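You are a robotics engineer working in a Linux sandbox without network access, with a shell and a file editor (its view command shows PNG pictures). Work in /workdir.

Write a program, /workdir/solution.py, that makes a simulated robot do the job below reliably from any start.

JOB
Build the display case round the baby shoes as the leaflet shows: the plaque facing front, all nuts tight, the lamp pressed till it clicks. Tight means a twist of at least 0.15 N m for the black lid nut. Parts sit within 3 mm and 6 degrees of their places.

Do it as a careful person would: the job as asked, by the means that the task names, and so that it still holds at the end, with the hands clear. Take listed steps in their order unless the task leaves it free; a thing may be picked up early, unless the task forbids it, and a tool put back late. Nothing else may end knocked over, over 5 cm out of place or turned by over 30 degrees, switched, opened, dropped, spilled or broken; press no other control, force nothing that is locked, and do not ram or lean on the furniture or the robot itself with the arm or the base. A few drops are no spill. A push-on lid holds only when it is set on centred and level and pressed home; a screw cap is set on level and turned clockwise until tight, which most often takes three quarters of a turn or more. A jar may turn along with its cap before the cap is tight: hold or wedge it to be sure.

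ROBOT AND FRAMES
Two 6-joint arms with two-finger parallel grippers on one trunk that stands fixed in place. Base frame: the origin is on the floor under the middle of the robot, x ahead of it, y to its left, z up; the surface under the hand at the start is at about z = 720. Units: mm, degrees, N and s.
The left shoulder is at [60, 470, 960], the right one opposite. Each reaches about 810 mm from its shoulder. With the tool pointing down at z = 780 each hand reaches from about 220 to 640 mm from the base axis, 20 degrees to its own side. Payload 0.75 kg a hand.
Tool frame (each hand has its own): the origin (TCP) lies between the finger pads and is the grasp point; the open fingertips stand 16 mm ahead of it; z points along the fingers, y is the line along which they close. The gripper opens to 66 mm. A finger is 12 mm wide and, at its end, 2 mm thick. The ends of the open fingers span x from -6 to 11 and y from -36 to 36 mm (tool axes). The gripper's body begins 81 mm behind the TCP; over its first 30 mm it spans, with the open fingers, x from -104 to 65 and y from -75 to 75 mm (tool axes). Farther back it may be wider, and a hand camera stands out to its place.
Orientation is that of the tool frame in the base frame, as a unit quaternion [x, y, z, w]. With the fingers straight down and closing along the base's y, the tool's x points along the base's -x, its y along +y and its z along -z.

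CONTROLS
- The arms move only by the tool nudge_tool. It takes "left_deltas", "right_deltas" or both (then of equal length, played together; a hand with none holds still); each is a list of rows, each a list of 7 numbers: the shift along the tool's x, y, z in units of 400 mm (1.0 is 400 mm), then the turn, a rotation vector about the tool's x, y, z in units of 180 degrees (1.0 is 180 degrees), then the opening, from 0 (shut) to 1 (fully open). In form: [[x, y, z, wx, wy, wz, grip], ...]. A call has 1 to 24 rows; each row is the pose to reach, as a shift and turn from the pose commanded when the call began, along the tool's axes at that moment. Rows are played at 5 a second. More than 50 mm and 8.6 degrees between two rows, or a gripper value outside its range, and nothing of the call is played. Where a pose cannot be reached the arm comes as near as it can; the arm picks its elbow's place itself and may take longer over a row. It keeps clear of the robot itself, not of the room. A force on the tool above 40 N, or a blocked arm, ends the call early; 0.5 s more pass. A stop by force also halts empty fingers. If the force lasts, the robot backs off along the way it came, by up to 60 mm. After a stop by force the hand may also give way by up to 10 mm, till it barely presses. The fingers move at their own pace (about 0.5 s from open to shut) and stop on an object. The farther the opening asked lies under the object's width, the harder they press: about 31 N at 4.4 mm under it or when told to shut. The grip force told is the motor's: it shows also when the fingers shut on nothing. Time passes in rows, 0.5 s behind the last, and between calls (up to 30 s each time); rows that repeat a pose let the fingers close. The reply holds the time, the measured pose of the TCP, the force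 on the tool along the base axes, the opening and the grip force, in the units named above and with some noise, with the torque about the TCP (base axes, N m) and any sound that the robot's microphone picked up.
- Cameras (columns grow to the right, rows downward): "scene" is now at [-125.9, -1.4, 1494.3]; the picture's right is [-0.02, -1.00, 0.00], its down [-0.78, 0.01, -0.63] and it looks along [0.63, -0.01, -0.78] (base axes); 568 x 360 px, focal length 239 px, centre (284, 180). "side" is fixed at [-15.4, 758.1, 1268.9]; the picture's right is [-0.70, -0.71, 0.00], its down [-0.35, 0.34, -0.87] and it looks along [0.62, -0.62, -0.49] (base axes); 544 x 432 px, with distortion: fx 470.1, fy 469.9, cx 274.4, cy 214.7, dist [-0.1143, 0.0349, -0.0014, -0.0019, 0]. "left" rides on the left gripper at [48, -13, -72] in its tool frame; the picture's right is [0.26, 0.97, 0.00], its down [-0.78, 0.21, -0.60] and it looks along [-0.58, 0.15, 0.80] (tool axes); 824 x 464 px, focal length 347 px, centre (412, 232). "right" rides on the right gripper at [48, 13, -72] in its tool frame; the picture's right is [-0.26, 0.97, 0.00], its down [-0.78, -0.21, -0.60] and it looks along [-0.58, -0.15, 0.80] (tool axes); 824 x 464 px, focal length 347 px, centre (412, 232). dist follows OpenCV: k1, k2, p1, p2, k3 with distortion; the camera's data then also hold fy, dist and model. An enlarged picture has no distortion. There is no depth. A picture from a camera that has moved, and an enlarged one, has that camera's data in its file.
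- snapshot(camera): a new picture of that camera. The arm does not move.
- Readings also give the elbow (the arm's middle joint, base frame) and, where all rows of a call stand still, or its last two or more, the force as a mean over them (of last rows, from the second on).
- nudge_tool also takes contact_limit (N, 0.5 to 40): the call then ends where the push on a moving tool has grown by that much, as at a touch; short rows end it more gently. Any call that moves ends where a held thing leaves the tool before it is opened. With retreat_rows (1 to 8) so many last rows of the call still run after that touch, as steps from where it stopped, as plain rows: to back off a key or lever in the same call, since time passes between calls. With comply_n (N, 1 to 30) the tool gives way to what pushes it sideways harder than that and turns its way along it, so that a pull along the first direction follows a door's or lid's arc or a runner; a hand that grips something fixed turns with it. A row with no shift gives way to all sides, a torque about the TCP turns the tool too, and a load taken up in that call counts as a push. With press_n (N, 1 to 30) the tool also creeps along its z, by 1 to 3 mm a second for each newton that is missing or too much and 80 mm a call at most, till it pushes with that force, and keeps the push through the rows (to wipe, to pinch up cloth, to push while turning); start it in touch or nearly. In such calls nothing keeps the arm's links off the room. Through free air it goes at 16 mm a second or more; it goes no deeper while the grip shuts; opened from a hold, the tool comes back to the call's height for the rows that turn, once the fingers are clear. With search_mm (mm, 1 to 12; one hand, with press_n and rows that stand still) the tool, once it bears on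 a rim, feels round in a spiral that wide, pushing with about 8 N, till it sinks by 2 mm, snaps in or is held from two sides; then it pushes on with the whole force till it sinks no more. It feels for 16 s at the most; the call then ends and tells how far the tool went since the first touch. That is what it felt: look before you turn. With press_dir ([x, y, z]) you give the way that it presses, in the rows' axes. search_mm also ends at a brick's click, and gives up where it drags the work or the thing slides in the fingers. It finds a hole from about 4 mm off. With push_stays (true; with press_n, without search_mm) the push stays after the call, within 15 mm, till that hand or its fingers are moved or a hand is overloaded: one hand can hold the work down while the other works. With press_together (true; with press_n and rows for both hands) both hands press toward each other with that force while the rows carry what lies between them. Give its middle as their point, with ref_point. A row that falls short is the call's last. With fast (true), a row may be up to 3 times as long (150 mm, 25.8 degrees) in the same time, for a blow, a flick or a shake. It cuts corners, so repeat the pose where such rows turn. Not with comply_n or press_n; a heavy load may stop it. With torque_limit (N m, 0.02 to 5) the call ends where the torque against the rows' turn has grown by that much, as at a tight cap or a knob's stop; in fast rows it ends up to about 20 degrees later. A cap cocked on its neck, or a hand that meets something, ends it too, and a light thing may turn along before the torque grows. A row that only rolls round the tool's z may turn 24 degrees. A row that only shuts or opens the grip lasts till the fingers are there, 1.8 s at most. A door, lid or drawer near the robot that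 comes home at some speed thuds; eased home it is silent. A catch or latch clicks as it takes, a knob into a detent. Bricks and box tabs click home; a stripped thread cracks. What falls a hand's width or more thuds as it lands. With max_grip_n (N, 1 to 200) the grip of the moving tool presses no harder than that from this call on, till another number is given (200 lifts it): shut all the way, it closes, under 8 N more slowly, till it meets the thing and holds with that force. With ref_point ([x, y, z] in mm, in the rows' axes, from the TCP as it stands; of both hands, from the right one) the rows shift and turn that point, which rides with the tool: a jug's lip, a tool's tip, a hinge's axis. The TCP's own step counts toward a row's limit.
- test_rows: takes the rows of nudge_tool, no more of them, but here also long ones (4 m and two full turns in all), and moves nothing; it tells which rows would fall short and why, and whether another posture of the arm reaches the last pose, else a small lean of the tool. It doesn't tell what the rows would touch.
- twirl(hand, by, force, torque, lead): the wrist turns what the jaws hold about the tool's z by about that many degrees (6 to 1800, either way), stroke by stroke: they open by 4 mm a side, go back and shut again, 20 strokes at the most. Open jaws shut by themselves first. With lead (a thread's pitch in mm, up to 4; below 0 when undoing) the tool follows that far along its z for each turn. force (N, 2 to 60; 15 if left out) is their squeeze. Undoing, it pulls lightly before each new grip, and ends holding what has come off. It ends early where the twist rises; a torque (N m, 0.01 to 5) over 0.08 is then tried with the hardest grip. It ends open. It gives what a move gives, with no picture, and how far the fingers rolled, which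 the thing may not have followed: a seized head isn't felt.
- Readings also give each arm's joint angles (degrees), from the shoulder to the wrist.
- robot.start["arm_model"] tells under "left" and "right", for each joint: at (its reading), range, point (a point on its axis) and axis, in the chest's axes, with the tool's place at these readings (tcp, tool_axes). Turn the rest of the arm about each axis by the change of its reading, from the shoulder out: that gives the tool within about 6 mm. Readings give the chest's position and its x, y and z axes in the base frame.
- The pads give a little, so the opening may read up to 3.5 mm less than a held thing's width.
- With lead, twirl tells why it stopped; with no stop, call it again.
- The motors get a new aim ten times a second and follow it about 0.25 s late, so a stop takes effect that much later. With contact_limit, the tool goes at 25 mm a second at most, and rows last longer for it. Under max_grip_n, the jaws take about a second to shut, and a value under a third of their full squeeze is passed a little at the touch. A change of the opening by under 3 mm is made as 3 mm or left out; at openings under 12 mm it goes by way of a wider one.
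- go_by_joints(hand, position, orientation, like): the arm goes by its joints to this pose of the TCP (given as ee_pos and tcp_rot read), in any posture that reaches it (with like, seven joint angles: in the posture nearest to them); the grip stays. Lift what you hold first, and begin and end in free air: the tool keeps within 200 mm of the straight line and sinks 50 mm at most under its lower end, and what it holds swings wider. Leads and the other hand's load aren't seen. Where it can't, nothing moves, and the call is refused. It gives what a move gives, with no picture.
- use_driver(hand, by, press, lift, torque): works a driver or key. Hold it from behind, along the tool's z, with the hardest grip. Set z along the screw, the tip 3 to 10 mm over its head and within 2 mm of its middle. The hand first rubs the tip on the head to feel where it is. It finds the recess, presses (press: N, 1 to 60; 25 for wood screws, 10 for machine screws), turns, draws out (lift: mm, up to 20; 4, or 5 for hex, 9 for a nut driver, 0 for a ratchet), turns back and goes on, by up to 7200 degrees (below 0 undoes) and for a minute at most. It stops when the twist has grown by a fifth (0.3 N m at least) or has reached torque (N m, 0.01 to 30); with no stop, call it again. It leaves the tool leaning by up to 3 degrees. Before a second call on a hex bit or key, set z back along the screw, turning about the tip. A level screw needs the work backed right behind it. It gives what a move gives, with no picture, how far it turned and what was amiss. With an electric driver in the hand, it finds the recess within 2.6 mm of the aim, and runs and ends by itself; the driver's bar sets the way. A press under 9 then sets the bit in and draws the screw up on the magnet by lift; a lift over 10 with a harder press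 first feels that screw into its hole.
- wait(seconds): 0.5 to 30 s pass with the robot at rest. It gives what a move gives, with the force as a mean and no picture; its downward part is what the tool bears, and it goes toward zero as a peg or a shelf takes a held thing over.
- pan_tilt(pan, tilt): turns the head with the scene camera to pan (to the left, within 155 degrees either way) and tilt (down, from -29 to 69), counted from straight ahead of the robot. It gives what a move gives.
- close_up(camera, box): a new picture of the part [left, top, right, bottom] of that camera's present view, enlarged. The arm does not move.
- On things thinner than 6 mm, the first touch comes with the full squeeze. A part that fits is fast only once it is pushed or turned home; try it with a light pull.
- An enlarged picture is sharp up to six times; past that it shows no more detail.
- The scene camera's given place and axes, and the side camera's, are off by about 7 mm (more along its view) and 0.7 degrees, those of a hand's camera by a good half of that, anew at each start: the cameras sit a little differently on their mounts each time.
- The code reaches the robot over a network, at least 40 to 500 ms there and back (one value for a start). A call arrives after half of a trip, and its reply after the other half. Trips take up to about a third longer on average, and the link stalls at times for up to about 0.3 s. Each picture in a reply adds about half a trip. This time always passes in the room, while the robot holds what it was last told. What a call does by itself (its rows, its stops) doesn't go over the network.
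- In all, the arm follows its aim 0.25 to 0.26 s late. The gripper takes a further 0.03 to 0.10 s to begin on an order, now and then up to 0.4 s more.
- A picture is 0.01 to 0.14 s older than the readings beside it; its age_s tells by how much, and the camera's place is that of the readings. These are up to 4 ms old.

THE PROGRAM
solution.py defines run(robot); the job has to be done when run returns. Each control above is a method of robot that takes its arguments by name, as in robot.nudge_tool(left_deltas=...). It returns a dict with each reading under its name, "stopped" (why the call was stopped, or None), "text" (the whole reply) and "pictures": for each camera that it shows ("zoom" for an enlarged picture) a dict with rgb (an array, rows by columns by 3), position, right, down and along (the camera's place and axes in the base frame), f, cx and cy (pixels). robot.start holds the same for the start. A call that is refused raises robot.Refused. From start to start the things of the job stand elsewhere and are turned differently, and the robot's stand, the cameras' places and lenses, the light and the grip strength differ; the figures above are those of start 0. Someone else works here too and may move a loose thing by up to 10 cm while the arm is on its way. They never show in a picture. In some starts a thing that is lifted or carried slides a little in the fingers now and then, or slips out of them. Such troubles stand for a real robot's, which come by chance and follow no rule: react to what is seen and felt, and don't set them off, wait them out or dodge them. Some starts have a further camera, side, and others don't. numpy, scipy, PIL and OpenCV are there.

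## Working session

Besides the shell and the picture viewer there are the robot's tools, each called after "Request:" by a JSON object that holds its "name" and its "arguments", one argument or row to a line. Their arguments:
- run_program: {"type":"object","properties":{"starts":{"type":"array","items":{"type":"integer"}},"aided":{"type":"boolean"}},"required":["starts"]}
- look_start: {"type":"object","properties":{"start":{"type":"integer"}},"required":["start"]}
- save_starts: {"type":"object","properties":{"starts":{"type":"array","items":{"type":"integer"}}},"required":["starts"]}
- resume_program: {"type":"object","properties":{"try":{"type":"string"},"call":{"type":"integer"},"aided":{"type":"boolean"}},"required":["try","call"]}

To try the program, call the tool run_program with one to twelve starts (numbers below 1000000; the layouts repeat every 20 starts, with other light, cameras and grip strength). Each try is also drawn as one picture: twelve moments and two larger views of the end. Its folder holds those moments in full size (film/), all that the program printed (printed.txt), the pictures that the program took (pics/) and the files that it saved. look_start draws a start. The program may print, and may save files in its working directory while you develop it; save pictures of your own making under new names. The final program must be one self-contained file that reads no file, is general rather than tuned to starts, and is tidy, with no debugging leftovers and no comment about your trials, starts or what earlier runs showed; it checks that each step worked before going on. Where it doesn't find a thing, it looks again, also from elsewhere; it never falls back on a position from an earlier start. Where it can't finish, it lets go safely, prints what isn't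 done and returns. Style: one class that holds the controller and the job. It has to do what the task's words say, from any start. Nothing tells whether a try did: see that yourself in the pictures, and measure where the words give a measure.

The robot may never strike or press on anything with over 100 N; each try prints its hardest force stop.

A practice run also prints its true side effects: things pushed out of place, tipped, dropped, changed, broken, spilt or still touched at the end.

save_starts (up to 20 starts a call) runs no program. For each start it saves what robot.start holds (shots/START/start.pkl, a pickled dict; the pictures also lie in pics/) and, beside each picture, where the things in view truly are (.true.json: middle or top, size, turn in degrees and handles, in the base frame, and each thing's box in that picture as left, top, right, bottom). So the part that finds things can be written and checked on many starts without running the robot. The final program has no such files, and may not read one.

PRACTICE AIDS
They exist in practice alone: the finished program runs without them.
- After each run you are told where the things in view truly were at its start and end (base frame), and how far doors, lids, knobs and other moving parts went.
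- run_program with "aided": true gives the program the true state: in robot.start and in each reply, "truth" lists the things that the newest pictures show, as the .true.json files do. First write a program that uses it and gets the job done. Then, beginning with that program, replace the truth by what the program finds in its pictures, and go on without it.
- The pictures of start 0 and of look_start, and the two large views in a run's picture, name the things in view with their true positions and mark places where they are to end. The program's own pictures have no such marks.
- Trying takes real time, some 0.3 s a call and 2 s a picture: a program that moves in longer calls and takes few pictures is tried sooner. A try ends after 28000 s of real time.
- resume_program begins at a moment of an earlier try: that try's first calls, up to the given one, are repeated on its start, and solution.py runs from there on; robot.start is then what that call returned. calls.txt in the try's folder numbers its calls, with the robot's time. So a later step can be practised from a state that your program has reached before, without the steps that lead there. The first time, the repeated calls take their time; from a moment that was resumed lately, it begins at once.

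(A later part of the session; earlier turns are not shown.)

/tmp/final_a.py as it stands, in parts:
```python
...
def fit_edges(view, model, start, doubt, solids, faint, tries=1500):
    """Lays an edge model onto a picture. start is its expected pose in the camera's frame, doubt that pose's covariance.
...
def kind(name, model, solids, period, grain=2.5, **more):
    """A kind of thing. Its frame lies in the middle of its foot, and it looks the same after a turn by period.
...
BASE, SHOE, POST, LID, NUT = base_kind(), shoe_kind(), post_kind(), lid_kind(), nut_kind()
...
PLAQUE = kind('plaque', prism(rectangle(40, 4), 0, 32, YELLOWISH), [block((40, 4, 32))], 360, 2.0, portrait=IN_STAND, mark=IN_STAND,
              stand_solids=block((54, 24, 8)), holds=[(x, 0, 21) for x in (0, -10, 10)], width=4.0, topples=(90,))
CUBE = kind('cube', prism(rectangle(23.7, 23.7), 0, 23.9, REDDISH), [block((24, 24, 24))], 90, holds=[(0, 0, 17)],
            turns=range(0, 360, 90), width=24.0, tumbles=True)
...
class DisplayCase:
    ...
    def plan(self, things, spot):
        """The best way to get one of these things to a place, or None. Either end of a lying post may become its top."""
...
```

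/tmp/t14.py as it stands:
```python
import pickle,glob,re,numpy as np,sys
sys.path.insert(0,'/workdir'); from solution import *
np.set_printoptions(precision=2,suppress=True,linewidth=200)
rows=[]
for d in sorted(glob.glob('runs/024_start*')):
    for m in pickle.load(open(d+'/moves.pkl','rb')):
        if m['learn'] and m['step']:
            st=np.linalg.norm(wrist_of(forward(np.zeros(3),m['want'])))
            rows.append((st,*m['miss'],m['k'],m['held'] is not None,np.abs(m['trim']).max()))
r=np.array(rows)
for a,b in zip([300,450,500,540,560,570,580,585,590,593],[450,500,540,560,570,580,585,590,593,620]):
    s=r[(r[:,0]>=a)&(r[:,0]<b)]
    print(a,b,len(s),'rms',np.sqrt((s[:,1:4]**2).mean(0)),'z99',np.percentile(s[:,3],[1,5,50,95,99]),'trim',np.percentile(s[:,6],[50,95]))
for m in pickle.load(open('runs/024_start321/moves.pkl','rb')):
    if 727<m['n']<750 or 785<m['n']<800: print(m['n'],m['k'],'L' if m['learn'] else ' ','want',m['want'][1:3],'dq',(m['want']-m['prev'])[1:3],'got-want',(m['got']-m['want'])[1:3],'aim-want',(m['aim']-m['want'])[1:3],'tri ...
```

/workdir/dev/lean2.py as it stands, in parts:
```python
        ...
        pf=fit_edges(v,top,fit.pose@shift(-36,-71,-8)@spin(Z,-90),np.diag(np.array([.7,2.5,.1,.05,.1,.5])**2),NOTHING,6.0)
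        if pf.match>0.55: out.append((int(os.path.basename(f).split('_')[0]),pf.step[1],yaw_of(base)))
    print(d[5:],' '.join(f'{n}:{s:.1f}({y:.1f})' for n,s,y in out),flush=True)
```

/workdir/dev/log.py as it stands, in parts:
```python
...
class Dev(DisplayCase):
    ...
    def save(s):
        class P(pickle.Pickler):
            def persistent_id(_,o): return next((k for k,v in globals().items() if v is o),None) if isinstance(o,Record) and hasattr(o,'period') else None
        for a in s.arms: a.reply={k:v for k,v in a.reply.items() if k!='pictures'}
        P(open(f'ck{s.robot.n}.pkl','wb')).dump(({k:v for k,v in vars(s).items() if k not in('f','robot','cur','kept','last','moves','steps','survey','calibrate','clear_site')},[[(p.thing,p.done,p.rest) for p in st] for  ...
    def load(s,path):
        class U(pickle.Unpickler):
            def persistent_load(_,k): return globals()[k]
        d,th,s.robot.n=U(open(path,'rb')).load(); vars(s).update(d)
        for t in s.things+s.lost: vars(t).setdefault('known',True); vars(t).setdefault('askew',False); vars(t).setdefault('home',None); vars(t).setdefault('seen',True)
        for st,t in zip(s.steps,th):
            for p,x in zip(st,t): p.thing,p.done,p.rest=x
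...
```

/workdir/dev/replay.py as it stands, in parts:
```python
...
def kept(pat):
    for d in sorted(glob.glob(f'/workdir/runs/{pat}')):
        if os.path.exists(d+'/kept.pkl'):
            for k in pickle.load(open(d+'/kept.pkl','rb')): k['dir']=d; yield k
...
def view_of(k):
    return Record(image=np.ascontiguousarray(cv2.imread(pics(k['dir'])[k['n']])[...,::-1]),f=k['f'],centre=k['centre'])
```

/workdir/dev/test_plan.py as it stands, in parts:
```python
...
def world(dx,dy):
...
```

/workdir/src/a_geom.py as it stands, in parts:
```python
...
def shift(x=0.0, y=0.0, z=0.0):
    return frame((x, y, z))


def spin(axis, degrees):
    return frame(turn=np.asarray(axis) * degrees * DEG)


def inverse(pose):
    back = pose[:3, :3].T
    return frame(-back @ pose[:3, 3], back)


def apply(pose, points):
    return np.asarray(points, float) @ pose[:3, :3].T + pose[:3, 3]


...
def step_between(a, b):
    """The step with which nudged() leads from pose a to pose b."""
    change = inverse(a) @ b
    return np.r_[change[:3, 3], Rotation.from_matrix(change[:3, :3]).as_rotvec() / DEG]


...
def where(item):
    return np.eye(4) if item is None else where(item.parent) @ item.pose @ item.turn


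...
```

```bash
cd /workdir && sed -e "s/out.append((int(os.path.basename(f).split('_')\[0\]),pf.step\[1\],yaw_of(base)))/out.append((int(os.path.basename(f).split('_')[0]),pf.step[1],yaw_of(base),*base[:2,3]))/" -e "s/^    print(d\[5:\].*/    print(d[5:],' '.join(f'{n}:{s:.1f}({x-out[0][3]:.1f},{yy-out[0][4]:.1f},{y:.1f})' for n,s,y,x,yy in out[-28:]),flush=True)/" dev/lean.py > dev/lean2.py && python3 dev/lean2.py 027_start343 027_start351 027_start350 024_start324; ls runs/027_start343/pics | sort -n | sed -n '/^7[0-2]/p' | head -40 | tr '\n' ' '; for n in 705 708 718 723 729 734 739 744; do python3 -c "
import json,numpy as np; j=json.load(open('runs/027_start343/pics/${n}_right.json')); print($n,np.round(j['position'],1),np.round(j['along'],3))"; done
```

```text
024_start324 628:-0.6(-0.2,-0.0,-0.2) 641:-0.4(-0.3,-0.1,-0.2) 644:-0.5(-0.2,-0.1,-0.2) 656:-0.3(-0.2,-0.0,-0.1) 669:-0.3(-0.1,-0.0,-0.2) 672:-0.7(-0.1,-0.0,-0.2) 683:-0.4(0.0,-0.0,-0.1) 753:-0.0(-1.2,-1.5,-1.0) 772:-0.0(-1.0,-1.6,-0.9) 786:-0.1(-1.0,-1.6,-0.9) 789:-0.1(-1.0,-1.6,-0.9) 799:-0.1(-1.1,-1.5,-0.9) 860:-0.1(-1.1,-1.0,-0.8) 882:-0.0(-1.0,-1.0,-0.9) 887:-0.0(-1.0,-1.0,-0.9) 892:-0.1(-1.0,-1.0,-0.9) 893:-0.1(-1.1,-1.0,-0.9) 988:-0.0(-1.9,-1.5,-1.1) 1007:0.0(-2.0,-1.6,-1.1) 1020:-0.1(-2.0,-1.5,-1.1) 1023:-0.0(-2.0,-1.5,-1.1) 1033:-0.0(-1.9,-1.6,-1.1) 1092:-0.1(-2.5,-0.6,-1.3) 1110:0.0(-2.5,-0.3,-1.3) 1123:0.1(-2.6,-0.3,-1.3) 1126:0.1(-2.7,-0.3,-1.3) 1136:0.1(-2.6,-0.3,-1.3) 1139:0.3(-2.6,-0.3,-1.3)
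027_start343 646:0.1(-0.1,-0.1,-0.1) 661:0.2(0.0,-0.1,-0.1) 664:0.1(-0.0,-0.1,-0.1) 674:0.2(-0.1,-0.1,-0.1) 688:0.1(-0.2,-0.1,-0.1) 691:0.2(-0.1,-0.1,-0.1) 701:0.4(-0.3,-0.2,-0.1) 765:-4.4(0.1,-0.8,-0.1) 784:-4.3(0.1,-0.9,-0.2) 798:-4.4(0.1,-0.9,-0.1) 801:-4.3(0.1,-0.9,-0.2) 812:-4.2(0.3,-0.8,-0.3) 871:-4.4(1.0,-0.7,-0.6) 894:-4.3(1.2,-0.4,-0.5) 907:-4.3(1.1,-0.4,-0.5) 910:-4.2(1.1,-0.4,-0.6) 920:-4.2(0.9,-0.3,-0.6) 981:-4.3(0.4,-0.8,-0.9) 1001:-4.2(0.4,-0.8,-0.9) 1014:-4.3(0.4,-0.8,-0.9) 1017:-4.3(0.4,-0.7,-0.8) 1030:-4.3(0.4,-0.7,-0.9) 1101:-4.3(-0.2,0.4,-1.0) 1120:-4.2(-0.2,0.4,-1.0) 1134:-4.2(-0.2,0.4,-1.0) 1137:-4.2(-0.2,0.5,-1.0) 1150:-4.2(-0.1,0.4,-1.0) 1154:-4.1(-0.1,0.4,-1.0)
027_start350 619:-0.4(-0.3,0.1,-0.4) 632:-0.6(-0.4,-0.1,-0.4) 635:-0.6(-0.3,0.1,-0.4) 646:-0.5(-0.3,-0.0,-0.4) 659:-0.5(-0.2,-0.1,-0.4) 662:-0.8(-0.2,0.0,-0.4) 673:-0.6(-0.3,0.1,-0.4) 734:-0.2(0.2,-0.7,-0.4) 754:-0.2(0.2,-0.7,-0.4) 768:-0.3(0.3,-0.7,-0.4) 771:-0.2(0.3,-0.7,-0.5) 781:-0.2(0.2,-0.6,-0.4) 843:-0.2(0.2,0.6,-0.3) 863:-0.2(0.6,0.5,-0.5) 875:-0.0(0.5,0.5,-0.6) 878:-0.0(0.6,0.6,-0.5) 888:-0.2(0.3,0.5,-0.6) 950:-0.1(-0.0,0.3,-0.8) 968:-0.1(-0.0,0.3,-0.7) 981:-0.2(-0.1,0.3,-0.7) 984:-0.1(-0.1,0.2,-0.7) 997:-0.1(-0.1,0.4,-0.7) 1056:-0.2(-0.5,1.2,-0.8) 1075:-0.1(-0.6,1.3,-0.9) 1087:-0.2(-0.7,1.3,-0.8) 1090:-0.1(-0.8,1.3,-0.9) 1100:-0.1(-0.7,1.3,-0.8) 1103:-0.0(-0.8,1.3,-0.9)
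027_start351 788:-0.5(0.1,-1.2,-0.2) 812:-0.4(0.4,-1.5,-0.1) 833:-0.2(0.4,-1.6,-0.1) 852:0.2(0.2,-1.8,-0.3) 870:0.2(0.1,-1.9,-0.4) 899:-0.2(0.1,-2.1,-0.4) 927:0.1(0.0,-2.1,-0.5) 946:0.4(0.0,-2.3,-0.5) 971:0.1(-0.0,-2.4,-0.5) 985:0.2(-0.0,-2.4,-0.5) 988:0.1(0.0,-2.4,-0.6) 998:0.0(-0.0,-2.3,-0.5) 1063:0.1(-0.2,-1.4,-0.3) 1083:0.1(-0.2,-0.8,-0.0) 1096:0.2(-0.2,-0.9,-0.1) 1099:0.2(-0.2,-1.0,-0.1) 1109:0.1(-0.2,-1.0,0.0) 1170:-0.0(-0.7,-1.6,-0.2) 1201:0.0(-1.0,-1.6,-0.4) 1214:-0.1(-1.0,-1.5,-0.3) 1217:-0.0(-1.0,-1.5,-0.4) 1227:-0.1(-1.0,-1.5,-0.3) 1286:-0.1(-1.5,-0.7,-0.5) 1304:0.0(-1.6,-0.6,-0.6) 1316:0.1(-1.7,-0.6,-0.6) 1319:0.1(-1.7,-0.6,-0.6) 1329:0.1(-1.6,-0.6,-0.6) 1333:0.1(-1.6,-0.6,-0.6)
701_zoom.json 701_zoom.png 702_left.json 702_left.png 705_right.json 705_right.png 708_right.json 708_right.png 718_right.json 718_right.png 723_right.json 723_right.png 729_right.json 729_right.png 705 [ 530.9 -170.7  969.2] [-0.103  0.692 -0.715]
708 [ 530.  -165.4  941.3] [-0.115  0.682 -0.722]
718 [ 527.2 -161.2  919.3] [-0.112  0.69  -0.715]
723 [ 527.4 -160.5  919.3] [-0.107  0.687 -0.719]
729 [ 527.8 -160.8  918.6] [-0.108  0.688 -0.717]
734 [ 528.5 -160.6  919.3] [-0.112  0.689 -0.716]
739 [ 527.1 -161.7  917.9] [-0.108  0.688 -0.718]
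744 [ 527.2 -161.5  917.7] [-0.105  0.688 -0.718]
```

```bash
cd /workdir && ls; ls runs/001_start0/pics runs/003_start0/pics | head -60; cat dev/replay.py
```

```text
E.pkl
build.py
dev
dev.py
exp_common.py
kin.py
lib.py
m0.py
mont.py
old
pics
runs
shots
solution.py
src
src_old1
src_old2
src_old3
src_old4
start0
t1.py
t10.py
t11.py
t12.py
t13.py
t14.py
t15.py
t16.py
t17.py
t18.py
t19.py
t2.py
t3.py
t4.py
t5.py
t6.py
t7.py
t8.py
t9.py
v1.py
v2.py
v3.py
v4.py
x.py
x2.py
runs/001_start0/pics:
000_left.json
000_left.png
000_right.json
000_right.png
000_scene.json
000_scene.png
000_side.json
000_side.png
001_zoom.json
001_zoom.png
002_zoom.json
002_zoom.png
003_zoom.json
003_zoom.png
004_zoom.json
004_zoom.png
005_zoom.json
005_zoom.png
006_zoom.json
006_zoom.png
007_zoom.json
007_zoom.png
008_zoom.json
008_zoom.png
009_zoom.json
009_zoom.png
010_zoom.json
010_zoom.png
011_zoom.json
011_zoom.png

runs/003_start0/pics:
000_left.json
000_left.png
000_right.json
000_right.png
000_scene.json
000_scene.png
000_side.json
000_side.png
004_right.json
004_right.png
import glob,pickle,collections,sys,json,os
exec(compile(''.join(open(f).read() for f in sorted(glob.glob('/workdir/src/[a-e]_*.py'))),'sol','exec'))
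np.set_printoptions(precision=1,suppress=True,linewidth=200)
KINDS={k.name:k for k in (BASE,SHOE,POST,LID,MAT,SHORT_PANE,LONG_PANE,PANEL,PLAQUE,CUBE,NUT,LAMP)}
def kept(pat):
    for d in sorted(glob.glob(f'/workdir/runs/{pat}')):
        if os.path.exists(d+'/kept.pkl'):
            for k in pickle.load(open(d+'/kept.pkl','rb')): k['dir']=d; yield k
@functools.cache
def pics(d):
    calls=[int(l.split()[0]) for l in open(d+'/calls.txt') if l.split()[-1] in('snapshot','close_up')]
    files=sorted((f for f in glob.glob(d+'/pics/*.png') if not os.path.basename(f).startswith('000')),key=lambda f:int(os.path.basename(f).split('_')[0]))
    return dict(zip(calls,files))
def view_of(k):
    return Record(image=np.ascontiguousarray(cv2.imread(pics(k['dir'])[k['n']])[...,::-1]),f=k['f'],centre=k['centre'])
```

```bash
cd /workdir && python3 -c "
from PIL import Image
import glob
fs=sorted(glob.glob('runs/001_start0/pics/*_zoom.png'))
print(len(fs))
ims=[Image.open(f).convert('RGB') for f in fs[:12]]
W,H=440,300
S=Image.new('RGB',(W*4,H*3))
for i,m in enumerate(ims):
    m.thumbnail((W,H)); S.paste(m,(i%4*W,i//4*H))
S.save('/tmp/a.jpg',quality=88)"
```

```text
11
```

View /tmp/a.jpg

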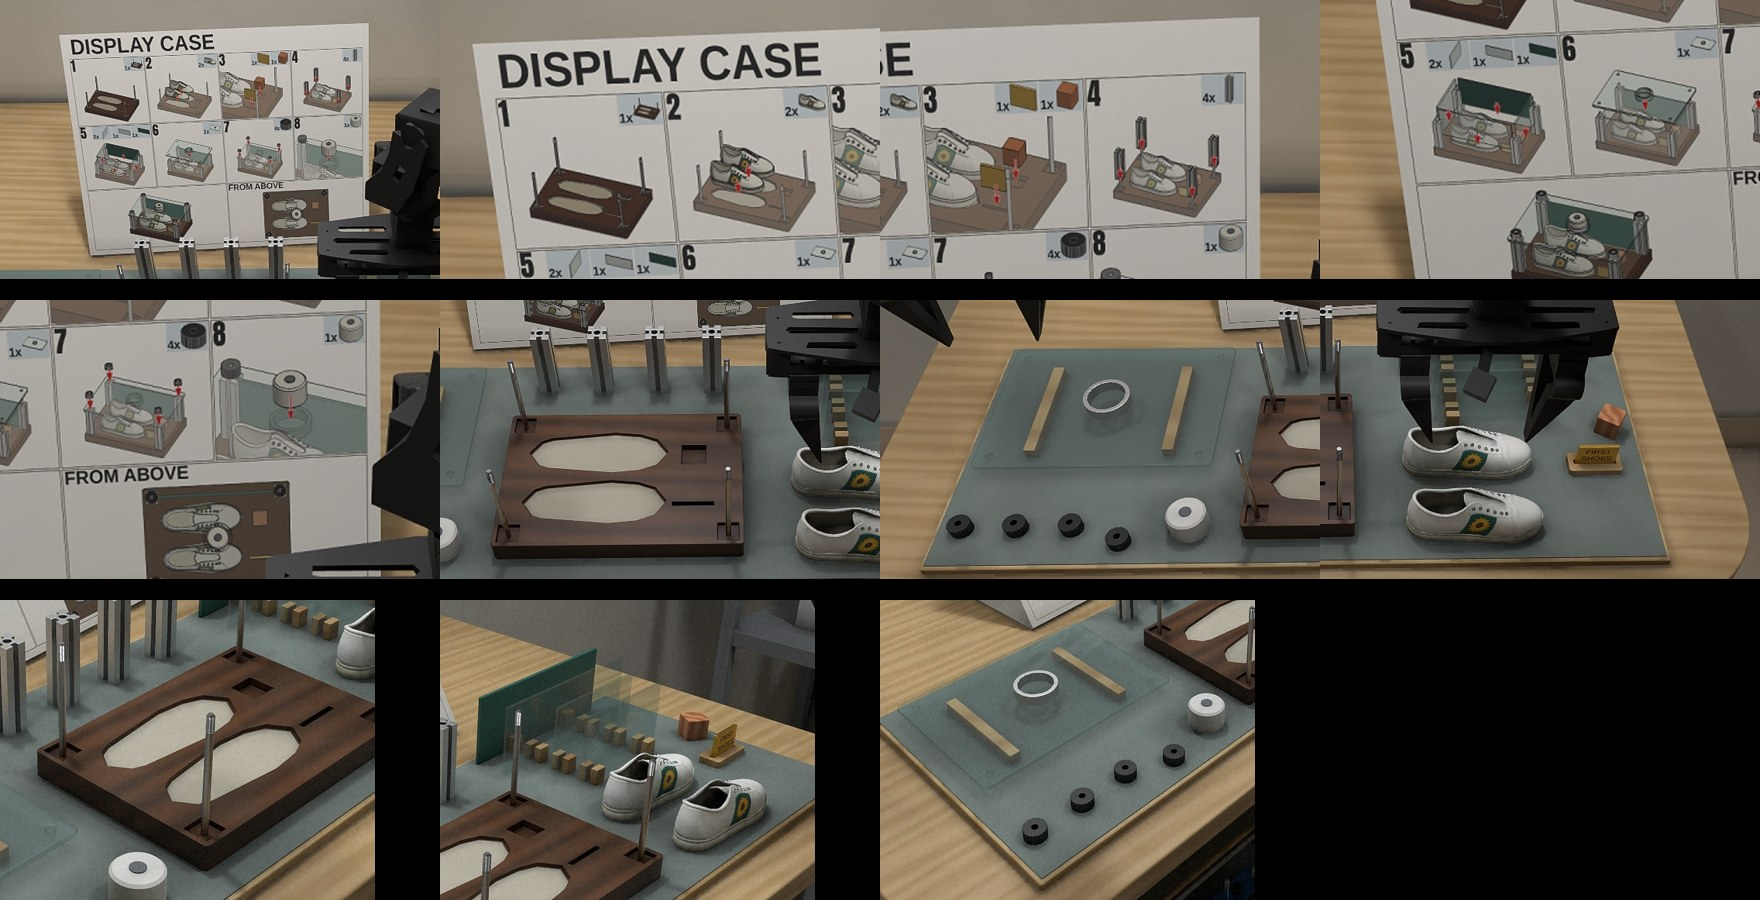

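```bash
cd /workdir && cat dev/test_plan.py; cat dev/fake.py | head -60
```

```text
import sys,time,glob,pickle
src=''.join(open(f).read() for f in sorted(glob.glob('/workdir/src/[a-h]_*.py'))); exec(compile(src,'sol','exec'))
np.set_printoptions(precision=1,suppress=True,linewidth=200)
start=pickle.load(open('/workdir/shots/0/start.pkl','rb'))
def world(dx,dy):
    j=DisplayCase(Record(start=start)); o=shift(dx,dy)
    def add(k,x,y,z,yaw=-90): t=node(None,o@shift(x,y,z)@spin(Z,yaw),kind=k,known=True,askew=False,home=None,seen=True); j.things.append(t); return t
    j.base=add(BASE,500,100,750,0); j.mat=add(MAT,533.5,100,730,0)
    for x in(425,503): add(SHOE,x,-135,730)
    add(PLAQUE,498,-265,730); add(CUBE,548,-289,730,20)
    for y in(10,70,130,190): add(POST,645,y,730)
    for k,x in((SHORT_PANE,563),(SHORT_PANE,598),(LONG_PANE,633),(PANEL,668)): add(k,x,-170,730)
    add(LID,578,380,742,0)
    for y in(333,386,439,492): add(NUT,428,y,730)
    add(LAMP,420,270,730)
    j.lost=[]; j.stands=[apply(where(t),t.kind.stand_solids) for t in j.things]
    return j
if __name__=='__main__':
  for dx,dy in eval(sys.argv[1]) if sys.argv[1:] else [(0,0),(-50,0),(-50,-50),(-50,-100),(-50,-150),(-100,0),(-100,-50),(-100,-100),(-100,-150),(-100,-200),(-150,-50),(-150,-100),(-150,-200)]:
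    j=world(dx,dy); t0=time.time(); out=[]
    def nm(arm,g,k): return f"{arm.name[0]}{np.degrees(np.arcsin(g[2,0]))*-1:+.0f}{'d' if k is POST and abs(g[0,1]*g[1,1])>.3 else ''}"+(f"@{apply(g,PAD)[0]:.0f}" if abs(apply(g,PAD)[0])>1 else '')
    for step in j.steps:
        for spot in step:
          while True:
            ts=[t for t in j.things if t.kind is spot.kind and t.parent is None]; p=j.plan(ts,spot)
            if not p: out.append(spot.kind.name+':XXXX'); ts[0].parent,ts[0].pose=j.base,spot.seats[0]; spot.thing=ts[0]; break
            out.append(f"{spot.kind.name[:4]}:{nm(p.arm,p.grasp,spot.kind)}{'>'+nm(p.passing.arm,p.passing.grasp,spot.kind) if p.passing else ''}/{p.cost:.0f}")
            if p.spot is spot:
                p.thing.parent,p.thing.pose=j.base,p.seat; spot.thing=p.thing
                if spot.kind is NUT: q=j.turning_plan(spot); out.append('T:XXXX' if q is None else f"T{q.arm.name[0]}{np.degrees(np.arccos(-q.grasps[0][2,2])):.0f}x{len(q.grasps)-1}")
                break
            p.thing.pose=where(j.base)@p.seat; out.append('RELAY')
    print((dx,dy),round(time.time()-t0,1),' '.join(out))
"""Smoke test without the simulator: ideal arm, no pictures."""
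import sys,pickle,os
os.makedirs('/tmp/fake',exist_ok=True); os.chdir('/tmp/fake')
exec(compile(open('/workdir/solution.py').read(),'/workdir/solution.py','exec'))
W=open('/workdir/dev/test_plan.py').read(); start=pickle.load(open('/workdir/shots/0/start.pkl','rb'))
FRICTION_BAND[:]=0
class Fake:
    Refused=ValueError
    def __init__(s):
        s.start=start; s.cmd={h:frame(start[h+'_ee_pos'],Rotation.from_quat(start[h+'_tcp_rot']).as_matrix()) for h in('left','right')}; s.gap=dict(left=66,right=66); s.t=0; s.prev={}
    def rep(s):
        r=dict(time_s=s.t,stopped=None,text='')
        for h,T in s.cmd.items():
            sh=np.array([60,470 if h=='left' else -470,960.]); q=backward(sh,T); T=forward(sh,q+sag(q))
            r.update({h+'_ee_pos':T[:3,3],h+'_tcp_rot':Rotation.from_matrix(T[:3,:3]).as_quat(),h+'_finger_gap':s.gap[h],h+'_grip_force':0,h+'_force':[0,0,0],h+'_torque':[0,0,0]})
        return r
    def nudge_tool(s,**k):
        old=dict(s.cmd)
        for h in s.cmd:
            rows=k.get(h+'_deltas')
            if rows:
                assert len(rows)<=24; last=s.cmd[h]
                for r in rows:
                    T=nudged(s.cmd[h],np.array(r[:6])*[400,400,400,180,180,180]); d=step_between(last,T); last=T
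                    assert np.linalg.norm(d[:3])<=50 and np.linalg.norm(d[3:])<=8.6 and 0<=r[6]<=1,d
                s.cmd[h]=last; s.gap[h]=r[6]*66 or s.job.want; s.t+=.2*len(rows)+.8
        r=s.rep()
        if 'torque_limit' in k:
            s.n=getattr(s,'n',0)+1
            if k['torque_limit']>.5: r['left_torque']=r['right_torque']=[0,0,.3]
            elif s.n%4==3: r['stopped']='the torque grew'
        if min(s.gap.values())==0 or len(k.get('left_deltas',k.get('right_deltas')))==3: r['text']='heard: snap'
        return r
    def go_by_joints(s,hand,position,orientation): s.cmd[hand]=frame(position,Rotation.from_quat(orientation).as_matrix()); s.t+=2; return s.rep()
    def twirl(s,**k): return s.rep()
    def wait(s,**k): return s.rep()
    def snapshot(s,camera): return dict(stopped=None,text='',pictures={camera:start['pictures'][camera]})
    def close_up(s,camera,box): return dict(stopped=None,text='',pictures={'zoom':start['pictures'][camera]})
dx,dy=map(int,sys.argv[1:3])
def survey(j):
    for a in j.arms: j.park(a)
    DC=DisplayCase; g=dict(globals(),DisplayCase=lambda r:j); exec(W[W.index('def world'):W.index('if __name__')],g); g['world'](dx,dy); j.lost=[]; j.area=np.array([[200,-500],[700,600.]])
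    j.head=j.admit(node(None,as_view(start['pictures']['scene']).pose,name='scene',lens=as_view(start['pictures']['scene'])),np.ones(6))
    for t in j.things: j.admit(t,np.ones(6))
Dev.survey=survey
_f=fit_edges
def fit_edges(view,model,start,doubt,solids,faint,tries=0):
    Dev.used=model; return Record(step=np.zeros(6),doubt=doubt*.5,pose=start,match=.9,support=50,shown=50,surprise=0)
_c=Dev.squeeze
def co(s,arm,sort,g): s.want=span(sort,g); fake.job=s; return _c(s,arm,sort,g)
Dev.squeeze=co
fake=Fake(); run(fake); os.system('grep -v " see " log.txt | cut -c1-200 | tail -%s'%(sys.argv[3] if len(sys.argv)>3 else 30))
```

```bash
cd /workdir && ls shots | tr '\n' ' '; ls shots/0/pics; python3 -c "
import json; j=json.load(open('shots/7/pics/000_scene.true.json')); print(type(j)); print([t for t in (j if isinstance(j,list) else j['things'])][:20])" | cut -c1-2500
```

```text
0 1 10 11 12 13 14 15 16 17 18 19 2 3 4 5 6 7 8 9 000_left.json
000_left.png
000_left.true.json
000_right.json
000_right.png
000_right.true.json
000_scene.json
000_scene.png
000_scene.true.json
000_side.json
000_side.png
000_side.true.json
<class 'dict'>
[{'name': 'baby shoe', 'centre': [353.0, -185.0, 754.0], 'size': [131.0, 47.0, 47.0], 'yaw': -90.0, 'tilt': 0, 'foot_top_z': [730.0, 778.0], 'box': [297, 167, 328, 180]}, {'name': 'baby shoe', 'centre': [275.0, -185.0, 754.0], 'size': [131.0, 47.0, 47.0], 'yaw': -90.0, 'tilt': 0, 'foot_top_z': [730.0, 778.0], 'box': [300, 183, 333, 196]}, {'name': 'cedar cube', 'centre': [290.0, -386.0, 736.0], 'size': [24.0, 24.0, 24.0], 'yaw': 158.0, 'tilt': 37, 'foot_top_z': [719.0, 753.0], 'box': [359, 179, 367, 187]}, {'name': 'brass plaque', 'centre': [348.0, -315.0, 746.0], 'size': [40.0, 4.0, 32.0], 'yaw': -90.0, 'tilt': 0, 'foot_top_z': [730.0, 762.0], 'box':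 [338, 169, 349, 174]}, {'name': 'grooved corner post', 'centre': [495.0, 140.0, 771.0], 'size': [20.0, 20.0, 81.0], 'yaw': -90.0, 'tilt': 0, 'foot_top_z': [730.0, 811.0], 'box': [230, 142, 239, 158]}, {'name': 'grooved corner post', 'centre': [495.0, 80.0, 771.0], 'size': [20.0, 20.0, 81.0], 'yaw': -90.0, 'tilt': 0, 'foot_top_z': [730.0, 811.0], 'box': [245, 141, 252, 156]}, {'name': 'grooved corner post', 'centre': [495.0, 20.0, 771.0], 'size': [20.0, 20.0, 81.0], 'yaw': -90.0, 'tilt': 0, 'foot_top_z': [730.0, 811.0], 'box': [259, 140, 265, 155]}, {'name': 'grooved corner post', 'centre': [495.0, -40.0, 771.0], 'size': [20.0, 20.0, 81.0], 'yaw': -90.0, 'tilt': 0, 'foot_top_z': [730.0, 811.0], 'box': [273, 139, 278, 154]}, {'name': 'green back panel', 'centre': [518.0, -220.0, 768.0], 'size': [197.0, 4.0, 75.0], 'yaw': -90.0, 'tilt': 0, 'foot_top_z': [730.0, 805.0], 'box': [293, 132, 338, 147]}, {'name': 'long clear pane', 'centre': [483.0, -220.0, 768.0], 'size': [197.0, 4.0, 75.0], 'yaw': -90.0, 'tilt': 0, 'foot_top_z': [730.0, 805.0], 'box': [294, 138, 339, 153]}, {'name': 'short clear pane', 'centre': [448.0, -220.0, 768.0], 'size': [127.0, 4.0, 75.0], 'yaw': -90.0, 'tilt': 0, 'foot_top_z': [730.0, 805.0], 'box': [303, 145, 334, 158]}, {'name': 'short clear pane', 'centre': [413.0, -220.0, 768.0], 'size': [127.0, 4.0, 75.0], 'yaw': -90.0, 'tilt': 0, 'foot_top_z': [730.0, 805.0], 'box': [304, 151, 334, 164]}, {'name': 'clear case lid', 'centre': [428.0, 330.0, 751.0], 'size': [240.0, 170.0, 17.0], 'yaw': -90.0, 'tilt': 0, 'foot_top_z': [742.0, 759.0], 'box': [159, 152, 220, 190]}, {'name': 'black lid nut', 'centre': [288.0, 454.0, 736.0], 'size': [22.0, 21.0, 11.0], 'yaw': 76.0, 'tilt': 0, 'foot_top_z': [730.0, 741.0], 'box': [151, 200, 159, 206]}, {'name': 'black lid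 nut', 'centre': [278.0, 389.0, 736.0],
```

```bash
cd /workdir && cat > /tmp/t21.py <<'E'
import json,glob
W=open('/workdir/dev/test_plan.py').read(); exec(W[:W.index('if __name__')])
SH={0:(0,0),1:(-150,-200),2:(-100,0),3:(-50,-100),4:(-100,-50),5:(-100,-100),6:(-50,-150),7:(-150,-50),8:(-50,-100),9:(-150,-100),10:(-100,-50),11:(-100,-100),12:(-50,0),13:(-100,-150),14:(-100,-200),15:(-100,-100),16:(-100,-200),17:(-150,-100),18:(-50,-50),19:(-50,-50)}
for s in range(20):
    T=json.load(open(f'/workdir/shots/{s}/pics/000_scene.true.json'))['things']; out=[]
    for order in (1,-1):
        j=world(*SH[s])
        for k,name in((CUBE,'cedar cube'),(PLAQUE,'brass plaque')):
            t=[t for t in T if t['name']==name]
            th=[x for x in j.things if x.kind is k][0]
            if t: c=t[0]['centre']; th.pose=shift(c[0],c[1],c[2]-k.height/2)@spin(Z,t[0]['yaw'])
            else: out.append('?')
        j.stands=[apply(where(t),t.kind.stand_solids) for t in j.things]
        for spot,th in zip(j.steps[0],[x for x in j.things if x.kind is SHOE]): th.parent,th.pose=j.base,spot.seats[0]
        for spot in j.steps[1][::order]:
            ts=[t for t in j.things if t.kind is spot.kind]; at=where(ts[0])[:3,3]; p=j.plan(ts,spot)
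            out.append(f"{spot.kind.name}{at.round()} "+(f"{p.arm.name[0]}{np.degrees(np.arcsin(p.grasp[2,0]))*-1:+.0f}/{p.cost:.1f}{'' if p.spot is spot and not p.passing else ' RELAY'}" if p else 'XXX'))
            ts[0].parent,ts[0].pose=j.base,spot.seats[0]
        out.append('|')
    print(s,*out)
E
python3 /tmp/t21.py
```

```text
0 plaque[ 498. -265.  730.] r-25/3.0 cube[ 548. -289.  730.] r-25/8.5 RELAY | cube[ 548. -289.  730.] r-25/7.5 RELAY plaque[ 498. -265.  730.] r-25/3.0 |
1 plaque[ 348. -465.  730.] r-15/0.6 cube[ 312. -487.  730.] r-10/0.9 | cube[ 312. -487.  730.] r-10/0.9 plaque[ 348. -465.  730.] r-15/0.6 |
2 plaque[ 398. -265.  730.] r+5/1.7 cube[ 512. -348.  720.] r-25/2.8 | cube[ 512. -348.  720.] r-25/2.8 plaque[ 398. -265.  730.] r+5/1.7 |
3 plaque[ 448. -365.  730.] r+5/0.7 cube[ 510. -446.  720.] r+10/1.2 | cube[ 510. -446.  720.] r+10/1.2 plaque[ 448. -365.  730.] r+5/0.7 |
4 plaque[ 398. -315.  730.] r+0/0.8 cube[ 345. -338.  730.] r+10/1.5 | cube[ 345. -338.  730.] r+10/1.5 plaque[ 398. -315.  730.] r+0/0.8 |
5 plaque[ 398. -365.  730.] r-15/0.6 cube[ 453. -402.  730.] r-5/1.1 | cube[ 453. -402.  730.] r-5/1.1 plaque[ 398. -365.  730.] r-15/0.6 |
6 plaque[ 448. -415.  730.] r-15/0.6 cube[ 577. -454.  730.] r+5/1.2 | cube[ 577. -454.  730.] r+5/1.2 plaque[ 448. -415.  730.] r-15/0.6 |
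7 plaque[ 348. -315.  730.] r-5/0.7 cube[ 290. -386.  724.] r+5/1.4 | cube[ 290. -386.  724.] r+5/1.4 plaque[ 348. -315.  730.] r-5/0.7 |
8 plaque[ 448. -365.  730.] r+5/0.7 cube[ 365. -439.  720.] r+10/1.6 | cube[ 365. -439.  720.] r+10/1.6 plaque[ 448. -365.  730.] r+5/0.7 |
9 plaque[ 348. -365.  730.] r-15/0.6 cube[ 448. -407.  730.] r-10/0.9 | cube[ 448. -407.  730.] r-10/0.9 plaque[ 348. -365.  730.] r-15/0.6 |
10 plaque[ 398. -315.  730.] r+0/0.8 cube[464. -97. 730.] r+10/1.8 | cube[464. -97. 730.] r+10/1.8 plaque[ 398. -315.  730.] r+0/0.8 |
11 plaque[ 398. -365.  730.] r-15/0.6 cube[ 421. -451.  720.] r-5/1.1 | cube[ 421. -451.  720.] r-5/1.1 plaque[ 398. -365.  730.] r-15/0.6 |
12 plaque[ 448. -265.  730.] r-15/2.8 cube[ 407. -296.  730.] r-30/4.0 | cube[ 407. -296.  730.] r-30/4.0 plaque[ 448. -265.  730.] r-15/2.3 |
13 plaque[ 398. -415.  730.] r-15/0.6 cube[ 313. -444.  730.] r-10/0.9 | cube[ 313. -444.  730.] r-10/0.9 plaque[ 398. -415.  730.] r-15/0.6 |
14 plaque[ 398. -465.  730.] r-15/1.2 cube[ 361. -462.  730.] r+5/1.3 | cube[ 361. -462.  730.] r+5/1.3 plaque[ 398. -465.  730.] r-15/0.6 |
15 plaque[ 398. -365.  730.] r-20/0.9 cube[ 365. -339.  730.] r-5/1.1 | cube[ 365. -339.  730.] r-5/1.1 plaque[ 398. -365.  730.] r-15/0.6 |
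16 plaque[ 398. -465.  730.] r-15/0.6 cube[ 329. -506.  730.] r-10/0.9 | cube[ 329. -506.  730.] r-10/0.9 plaque[ 398. -465.  730.] r-15/0.6 |
17 plaque[ 348. -365.  730.] r-15/0.6 cube[ 468. -130.  730.] r-10/2.0 | cube[ 468. -130.  730.] r-10/2.0 plaque[ 348. -365.  730.] r-15/0.6 |
18 plaque[ 448. -315.  730.] r+0/1.2 cube[ 510. -334.  730.] r-20/2.3 | cube[ 510. -334.  730.] r-20/2.3 plaque[ 448. -315.  730.] r+0/1.2 |
19 plaque[ 448. -315.  730.] r+0/1.2 cube[ 296. -295.  720.] r+20/2.4 | cube[ 296. -295.  720.] r+20/2.4 plaque[ 448. -315.  730.] r+0/1.2 |
```

```bash
cd /workdir && cat > /tmp/t22.py <<'E'
exec(open('/workdir/dev/replay.py').read())
runs=collections.defaultdict(list)
for pat in sys.argv[1:]:
  for k in kept(pat):
    if k['name'] in('plaque','base'): runs[k['dir']].append(k)
for d,ks in runs.items():
    P=[k for k in ks if k['name']=='plaque']; last=max((i for i,k in enumerate(P) if k['held']),default=None)
    if last is None: continue
    out=[]
    for k in P[last+1:last+3]:
        b=[x for x in ks if x['name']=='base' and x['n']==k['n']]
        base=b[0]['pose'] if b else None
        s=f"{k['cam']}:"
        for wide in(0,4):
            prior=k['prior']+np.diag([0,0,0,wide**2,0,0])
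            f=fit_edges(view_of(k),PLAQUE.model,k['start'],prior,k['solids'].astype(float),PLAQUE.faint)
            off=step_between(shift(-36,-71,-8)@spin(Z,-90),inverse(base)@f.pose) if base is not None else f.step
            s+=f" m{f.match:.2f} y{off[1]:5.1f} rx{off[3]:5.1f}±{np.sqrt(f.doubt[3,3]):.1f}"
        out.append(s)
    print(d[-12:],' | '.join(out))
E
python3 /tmp/t22.py '024*' '022*'
```

```text
024_start320 scene: m0.31 y -2.0 rx -0.1±1.0 m0.65 y -0.6 rx  8.4±1.8 | right: m0.92 y -1.7 rx  4.7±0.7 m0.95 y -0.3 rx  7.4±1.0
024_start321 scene: m0.74 y -1.9 rx -0.1±1.0 m0.71 y -1.8 rx -0.4±1.8 | right: m0.91 y  1.3 rx  0.8±0.8 m0.94 y  2.6 rx  3.1±0.5
024_start323 scene: m0.90 y  2.8 rx  0.4±1.0 m0.90 y  2.9 rx  1.1±1.9 | right: m0.82 y  0.2 rx -0.1±0.4 m0.83 y  0.1 rx -0.2±0.4
024_start324 scene: m0.85 y  0.4 rx -0.2±1.0 m0.85 y  0.0 rx -1.1±2.0 | right: m0.87 y -0.0 rx -0.3±0.5 m0.86 y -0.2 rx -0.5±0.6
024_start326 scene: m0.92 y  3.3 rx  0.2±1.0 m0.94 y  3.0 rx  0.7±1.8 | right: m0.91 y  0.5 rx -0.5±0.6 m0.91 y  0.9 rx  0.3±0.7
024_start327 scene: m0.76 y  1.0 rx -0.1±1.1 m0.76 y  0.9 rx -0.7±4.0 | right: m0.90 y -0.2 rx -0.4±0.6 m0.89 y -0.2 rx -0.4±0.7
024_start328 scene: m0.92 y  3.1 rx  0.2±1.0 m0.95 y  1.6 rx  0.5±1.9 | right: m0.86 y -0.2 rx  0.2±0.4 m0.85 y -0.2 rx  0.1±0.5
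024_start329 scene: m0.88 y  1.0 rx  0.1±1.0 m0.92 y  0.3 rx  0.1±1.8 | right: m0.83 y  0.7 rx -0.1±0.6 m0.84 y  0.7 rx -0.1±0.6
024_start332 scene: m0.41 y  0.0 rx -0.1±1.0 m0.62 y  1.3 rx  7.6±1.8 | right: m0.85 y -2.1 rx  4.0±0.8 m0.92 y  0.4 rx  8.9±1.0
024_start334 scene: m0.86 y  3.9 rx -0.2±1.0 m0.90 y -1.7 rx  0.1±1.8 | right: m0.88 y -0.0 rx -0.1±0.6 m0.92 y  1.2 rx  2.2±0.6
024_start336 scene: m0.84 y -1.4 rx  0.3±1.0 m0.81 y -1.0 rx  1.3±1.7 | right: m0.88 y  0.4 rx  0.3±0.6 m0.88 y  0.4 rx  0.4±0.7
024_start337 scene: m0.89 y  2.5 rx  0.1±1.0 m0.91 y  1.7 rx  0.7±1.8 | right: m0.92 y  0.6 rx  0.2±0.6 m0.92 y  0.5 rx  0.0±0.6
022_start280 scene: m0.33 y -0.2 rx -0.2±1.0 m0.58 y  2.7 rx  7.9±1.8 | right: m0.94 y -1.9 rx  3.7±0.7 m0.96 y -0.5 rx  6.3±0.8
022_start283 scene: m0.89 y  4.5 rx -0.0±1.0 m0.91 y  4.7 rx -0.2±1.9 | right: m0.87 y  0.2 rx -0.1±0.4 m0.87 y  0.2 rx -0.1±0.5
022_start284 
022_start285 scene: m0.88 y  2.1 rx  0.1±1.0 m0.92 y  1.6 rx  0.3±1.8 | right: m0.90 y  0.3 rx -0.2±0.7 m0.90 y  0.3 rx -0.3±0.7
022_start286 scene: m0.49 y -5.1 rx  0.1±0.9 m0.50 y -5.1 rx  0.8±1.5 | right: m0.87 y  0.1 rx -0.7±0.6 m0.87 y  0.0 rx -0.9±0.6
022_start288 scene: m0.88 y  4.0 rx  0.3±1.0 m0.88 y  4.3 rx  1.7±1.9 | right: m0.86 y -0.4 rx  0.1±0.5 m0.85 y -0.5 rx  0.1±0.5
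022_start289 scene: m0.90 y  0.4 rx  0.4±1.0 m0.87 y  1.7 rx  1.0±1.8 | right: m0.80 y  1.0 rx  1.1±0.6 m0.80 y  1.0 rx  1.1±0.7
022_start290 scene: m0.73 y  3.2 rx  0.0±1.0 m0.77 y  2.2 rx  0.5±2.0 | left: m0.81 y  0.0 rx -0.3±0.4 m0.81 y -0.1 rx -0.5±0.4
022_start291 scene: m0.89 y  2.9 rx  0.2±1.0 m0.92 y  3.1 rx  0.3±1.8 | right: m0.90 y  0.7 rx  0.3±0.9 m0.90 y  0.8 rx  0.5±1.0
022_start293 scene: m0.95 y -0.5 rx  0.5±1.0 m0.92 y  4.2 rx  1.6±1.8 | right: m0.94 y  1.7 rx  1.6±0.4 m0.94 y  1.7 rx  1.7±0.4
022_start295 scene: m0.82 y  2.0 rx -0.1±1.0 m0.88 y  0.4 rx -0.2±2.0 | right: m0.93 y -0.0 rx -0.4±0.6 m0.93 y -0.1 rx -0.6±0.7
022_start296 
```

```bash
cd /workdir && cat src/b_edges.py | sed -n 95,210p
```

```text
    front_a = np.sum(unit(eye - middle) * model[:, 6:9], 1) > 0
    front_b = np.sum(unit(eye - middle) * model[:, 9:12], 1) > 0
    kind = model[:, 18]
    shown = (kind == ALWAYS) | (front_a != front_b) | (front_a & (kind == SHARP))
    model, crease = model[shown], (front_a & front_b)[shown]
    ends = apply(pose, model[:, :6].reshape(-1, 2, 3))
    length = np.linalg.norm(np.diff(project(view, ends), axis=1)[:, 0], axis=1)
    length = np.where(ends[..., 2].min(1) < 10, 800, np.minimum(length, 3000))
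    counts = np.maximum(np.round(length / spacing), length > spacing / 4).astype(int)
    index = np.repeat(np.arange(len(model)), counts)
    along = (np.arange(len(index)) - np.repeat(np.cumsum(counts) - counts, counts) + 0.5) / counts[index]
    rows, crease = model[index], crease[index, None]
    direction = unit(rows[:, 3:6] - rows[:, :3])
    points = rows[:, :3] + (rows[:, 3:6] - rows[:, :3]) * along[:, None]
    seen = apply(pose, points)
    pixels = project(view, seen)
    tangents = unit(project(view, apply(pose, points + 0.1 * direction)) - pixels)
    normals = tangents[:, ::-1] * [-1, 1]
    within_a = np.cross(direction, rows[:, 6:9])
    within_a *= -np.sign(np.sum(within_a * rows[:, 9:12], 1, keepdims=True))
    inward = np.where(crease & within_a.any(1, keepdims=True), within_a, -unit(rows[:, 6:9] + rows[:, 9:12]))
    normals *= np.sign(np.sum((project(view, apply(pose, points + 0.1 * inward)) - pixels) * normals, 1, keepdims=True))
    height, width = view.image.shape[:2]
    keep = (seen[:, 2] > 10) & (whole | np.all((pixels > 3) & (pixels < [width - 4, height - 4]), 1))
    keep[keep] = ~hidden(seen[keep], solids)
    share = np.minimum(length[index] / counts[index] / spacing, 1.0)
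    return Record(points=points[keep], pixels=pixels[keep], normals=normals[keep], tinted=rows[keep, 18] == TINTED,
                  tones=np.where(crease, rows[:, 15:18], rows[:, 12:15])[keep], weights=(rows[:, 19] * share)[keep],
                  span=np.minimum(length[index] / counts[index], spacing)[keep])


def tint_steps(profile, slope, width):
    """The profiles' slopes towards the colour that glass would give them, and how well the whole step suits glass."""
    ahead, behind = (profile[:, np.clip(np.arange(profile.shape[1]) + side * width, 0, profile.shape[1] - 1)] for side in (1, -1))
    expected, found = (behind * (GLASS_PASSES - 1) + GLASS_ADDS) @ HUES, (ahead - behind) @ HUES
    return 7 * np.sum(slope @ HUES * unit(expected), 2), np.exp(-np.sum((found - 0.9 * expected) ** 2, 2) / 5)


def edge_candidates(view, samples, reach, faint, keep=4):
    """For each sample the offsets along its normal of the nearby picture edges, and their worth (0 to 1)."""
    stride, blur = 1.0 if reach > 12 else 0.5, max(1.0 if samples.tinted.any() else 0.7, reach / 25)
    offsets = np.arange(-reach - 2, reach + 2.01, stride)
    tangents = samples.normals[:, ::-1] * [-1, 1] * samples.span[:, None]
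    profile, alongs = 0.0, np.linspace(-0.4, 0.4, 9 if samples.tinted.any() else 5)
    for along in alongs:
        grid = (samples.pixels + along * tangents)[:, None] + samples.normals[:, None] * offsets[None, :, None]
        profile = profile + cv2.remap(view.image, grid.astype(np.float32), None, cv2.INTER_LINEAR,
                                      borderMode=cv2.BORDER_REPLICATE).astype(np.float32) / len(alongs)
    profile = cv2.GaussianBlur(profile, (0, 1), blur / stride)
    slope = np.gradient(profile, stride, axis=1)
    signed = np.einsum('ijk,ik->ij', slope, samples.tones)
    strength, suits = np.where(samples.tones.any(1)[:, None], signed, np.linalg.norm(slope, axis=2)), np.ones(signed.shape)
    strength[samples.tinted], suits[samples.tinted] = tint_steps(profile[samples.tinted], slope[samples.tinted], round(2 * blur / stride))
    before, here, after = strength[:, :-2], strength[:, 1:-1], strength[:, 2:]
    peaks = np.where((here > before) & (here >= after), np.maximum(here, 0), 0) * suits[:, 1:-1]
    best = np.argsort(-peaks, 1)[:, :keep]
    before, here, after, peaks = (np.take_along_axis(a, best, 1) for a in (before, here, after, peaks))
    refined = np.clip(0.5 * (before - after) / np.minimum(before - 2 * here + after, -1e-6), -0.5, 0.5)
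    worth = peaks ** 2 / (peaks ** 2 + faint ** 2)
    return offsets[1:-1][best] + refined * stride, worth * np.sqrt(peaks / np.maximum(peaks[:, :1], 1e-6))


def fit_edges(view, model, start, doubt, solids, faint, tries=1500):
    """Lays an edge model onto a picture. start is its expected pose in the camera's frame, doubt that pose's covariance.

    Returns the step from start, its covariance, and how much of the model's visible edges lies on edges of the picture.
    """
    root, random = np.linalg.cholesky(doubt), np.random.default_rng(0)
    x, spread = np.zeros(6), np.eye(6)
    fit = Record(step=np.zeros(6), doubt=doubt, pose=start, match=0.0, support=0.0, shown=0.0)
    size = np.ptp(model[:, :3], axis=0).max() * view.f / max(np.linalg.norm(start[:3, 3]), 100)
    for _ in range(6):
        samples = visible_samples(view, model, fit.pose, solids, np.clip(size / 14, 4, 12))
        if len(samples.points) < 4:
            break
        seen, weights = apply(fit.pose, samples.points), samples.weights
        across = np.c_[samples.normals, -np.sum(samples.normals * seen[:, :2], 1) / seen[:, 2]] * view.f / seen[:, 2:]
        across = across @ fit.pose[:3, :3]
        slopes = np.c_[across @ fit.pose[:3, :3].T @ start[:3, :3], np.cross(samples.points, across) * DEG] @ root
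        sigma = np.sqrt(np.percentile(np.sum(slopes @ spread * slopes, 1), 75))
        reach = float(np.clip(np.ceil(2.5 * sigma), 4, 90))
        offsets, worth = edge_candidates(view, samples, reach, faint, 4 if reach < 20 else 8)

        def agreement(steps, width, some=slice(None)):
            gaps = ((steps @ slopes[some].T)[..., None] - offsets[some]).astype(np.float32)
            return worth[some] * np.exp(gaps ** 2 * np.float32(-0.5 / width ** 2))

        def merit(steps, width, some=slice(None)):
            near = agreement(steps, width, some).max(-1)
            return near @ weights[some] * (weights.sum() / weights[some].sum()) - 0.5 * np.sum((x + steps) ** 2, -1)

        def settle(step, width, last):
            while True:
                for _ in range(3):
                    near = agreement(step, width)
                    near = near / (near.sum(1, keepdims=True) + 0.15) * weights[:, None] / width ** 2
                    information = slopes.T * near.sum(1) @ slopes + np.eye(6)
                    step = np.linalg.solve(information, slopes.T @ np.sum(near * offsets, 1) - x)
                if width <= last:
                    return step, information
                width = max(last, width * 0.6)

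        last, seeds = max(0.7, reach / 20), np.zeros((1, 6))
        if reach > 5:
            draws = random.multivariate_normal(np.zeros(6), spread, tries)
            some = random.permutation(len(slopes))[:100]
            seeds = np.vstack([seeds, draws[np.argsort(-merit(draws, reach / 7, some))[:6]]])
        step, information = max((settle(seed, max(reach / 6, 1.2), last) for seed in seeds), key=lambda s: merit(s[0], last * 1.3))
        x, left = x + step, np.linalg.inv(information)
        support = agreement(step, 1.0).max(1) @ weights
        fit = Record(step=root @ x, doubt=root @ left @ root.T, pose=nudged(start, root @ x), surprise=x @ x,
                     match=support / weights.sum(), support=support, shown=weights.sum())
        if reach <= 5 and np.percentile(np.abs(slopes @ step), 90) < 1.0:
            break
        spread = spread / 12 + left if reach > 14 else left
    return fit
```

```bash
cd /workdir && cat /tmp/t15.py; python3 /tmp/t15.py 024 022 021 | cut -c1-250
```

```text
import glob,re,numpy as np,sys,collections
np.set_printoptions(precision=1,suppress=True,linewidth=200)
D=collections.defaultdict(list)
for d in sorted(sum([glob.glob(f'runs/{r}_start*') for r in sys.argv[1:]],[])):
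    for l in open(d+'/log.txt'):
        if ' PLAN ' in l: name=l.split('PLAN ')[1].split(' [')[0]
        if ' released ' in l: D[name].append((d[5:8]+':'+d[-3:],l.split()[0],np.array(l.split('released [')[1].strip(' ]\n').split(),float)))
for k,v in D.items():
    a=np.array([x[2] for x in v]); print(k,len(a),'median',np.median(a,0),'p10',np.percentile(a,10,0),'p90',np.percentile(a,90,0))
    if k in('shoe','cube','plaque'):
        for x in v:
            if np.linalg.norm(x[2][:3])>2.4: print('    ',*x)
shoe 71 median [ 0.5  0.3  0.  -0.4 -0.3  0. ] p10 [-0.6 -0.8 -0.2 -0.6 -0.7 -0.3] p90 [ 1.3  0.9  0.2 -0.2  0.6  0.3]
plaque 33 median [ 0.3  0.2 -0.3  0.2 -0.1 -0.2] p10 [-0.4 -0.3 -1.3 -0.2 -1.4 -0.6] p90 [0.8 0.6 0.2 0.8 0.3 0.2]
     022:280 [137 [-2.5  0.5  0.6  0.8 -2.9 -0.3]
     024:320 [140 [-2.5  0.8  0.   0.8 -3.7 -0.4]
     024:332 [121 [-2.6  0.3  0.3  0.2 -3.2 -0.1]
cube 33 median [ 0.2  0.2 -0.2  0.2 -0.2 -0.2] p10 [-0.3 -0.6 -1.  -0.3 -0.6 -0.7] p90 [0.8 0.8 0.1 0.7 0.4 0.3]
post 131 median [ 0.1 -0.1 -0.7 -0.1  0.2  0. ] p10 [-0.3 -0.6 -1.4 -0.2 -0.1 -0.3] p90 [ 0.6  0.5 -0.1  0.1  0.4  0.4]
green panel 32 median [ 0.   0.5  0.2  0.1 -0.3 -0.1] p10 [-0.7 -0.7 -0.5 -0.1 -0.5 -0.2] p90 [ 0.8  1.5  0.5  0.2 -0.1  0.1]
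short pane 62 median [-0.1  0.  -0.4  0.   0.  -0.1] p10 [-0.8 -0.8 -1.7 -0.7 -0.3 -0.2] p90 [0.7 0.6 0.9 0.3 0.1 0.1]
long pane 31 median [-0.2  0.7 -0.3  0.8  0.   0.3] p10 [-0.7 -0.6 -1.1  0.  -0.3  0. ] p90 [0.5 1.4 0.6 1.4 0.2 0.8]
lid 30 median [ 0.1 -0.2  0.1  0.1  0.1  0.1] p10 [-0.6 -0.7 -0.2 -0.1 -0.1 -0.1] p90 [0.6 0.7 0.7 0.2 0.3 0.2]
nut 120 median [-0.1  0.1  3.9  0.1  0.1  0. ] p10 [-0.6 -0.4  3.2 -0.3 -0.3 -0.3] p90 [0.5 0.5 4.6 0.4 0.5 0.2]
lamp 29 median [-0.1 -0.3  3.8 -0.5 -0.3  0. ] p10 [-0.7 -0.9  3.4 -1.4 -1.  -0.3] p90 [0.5 0.5 4.5 0.6 0.2 0.2]
```

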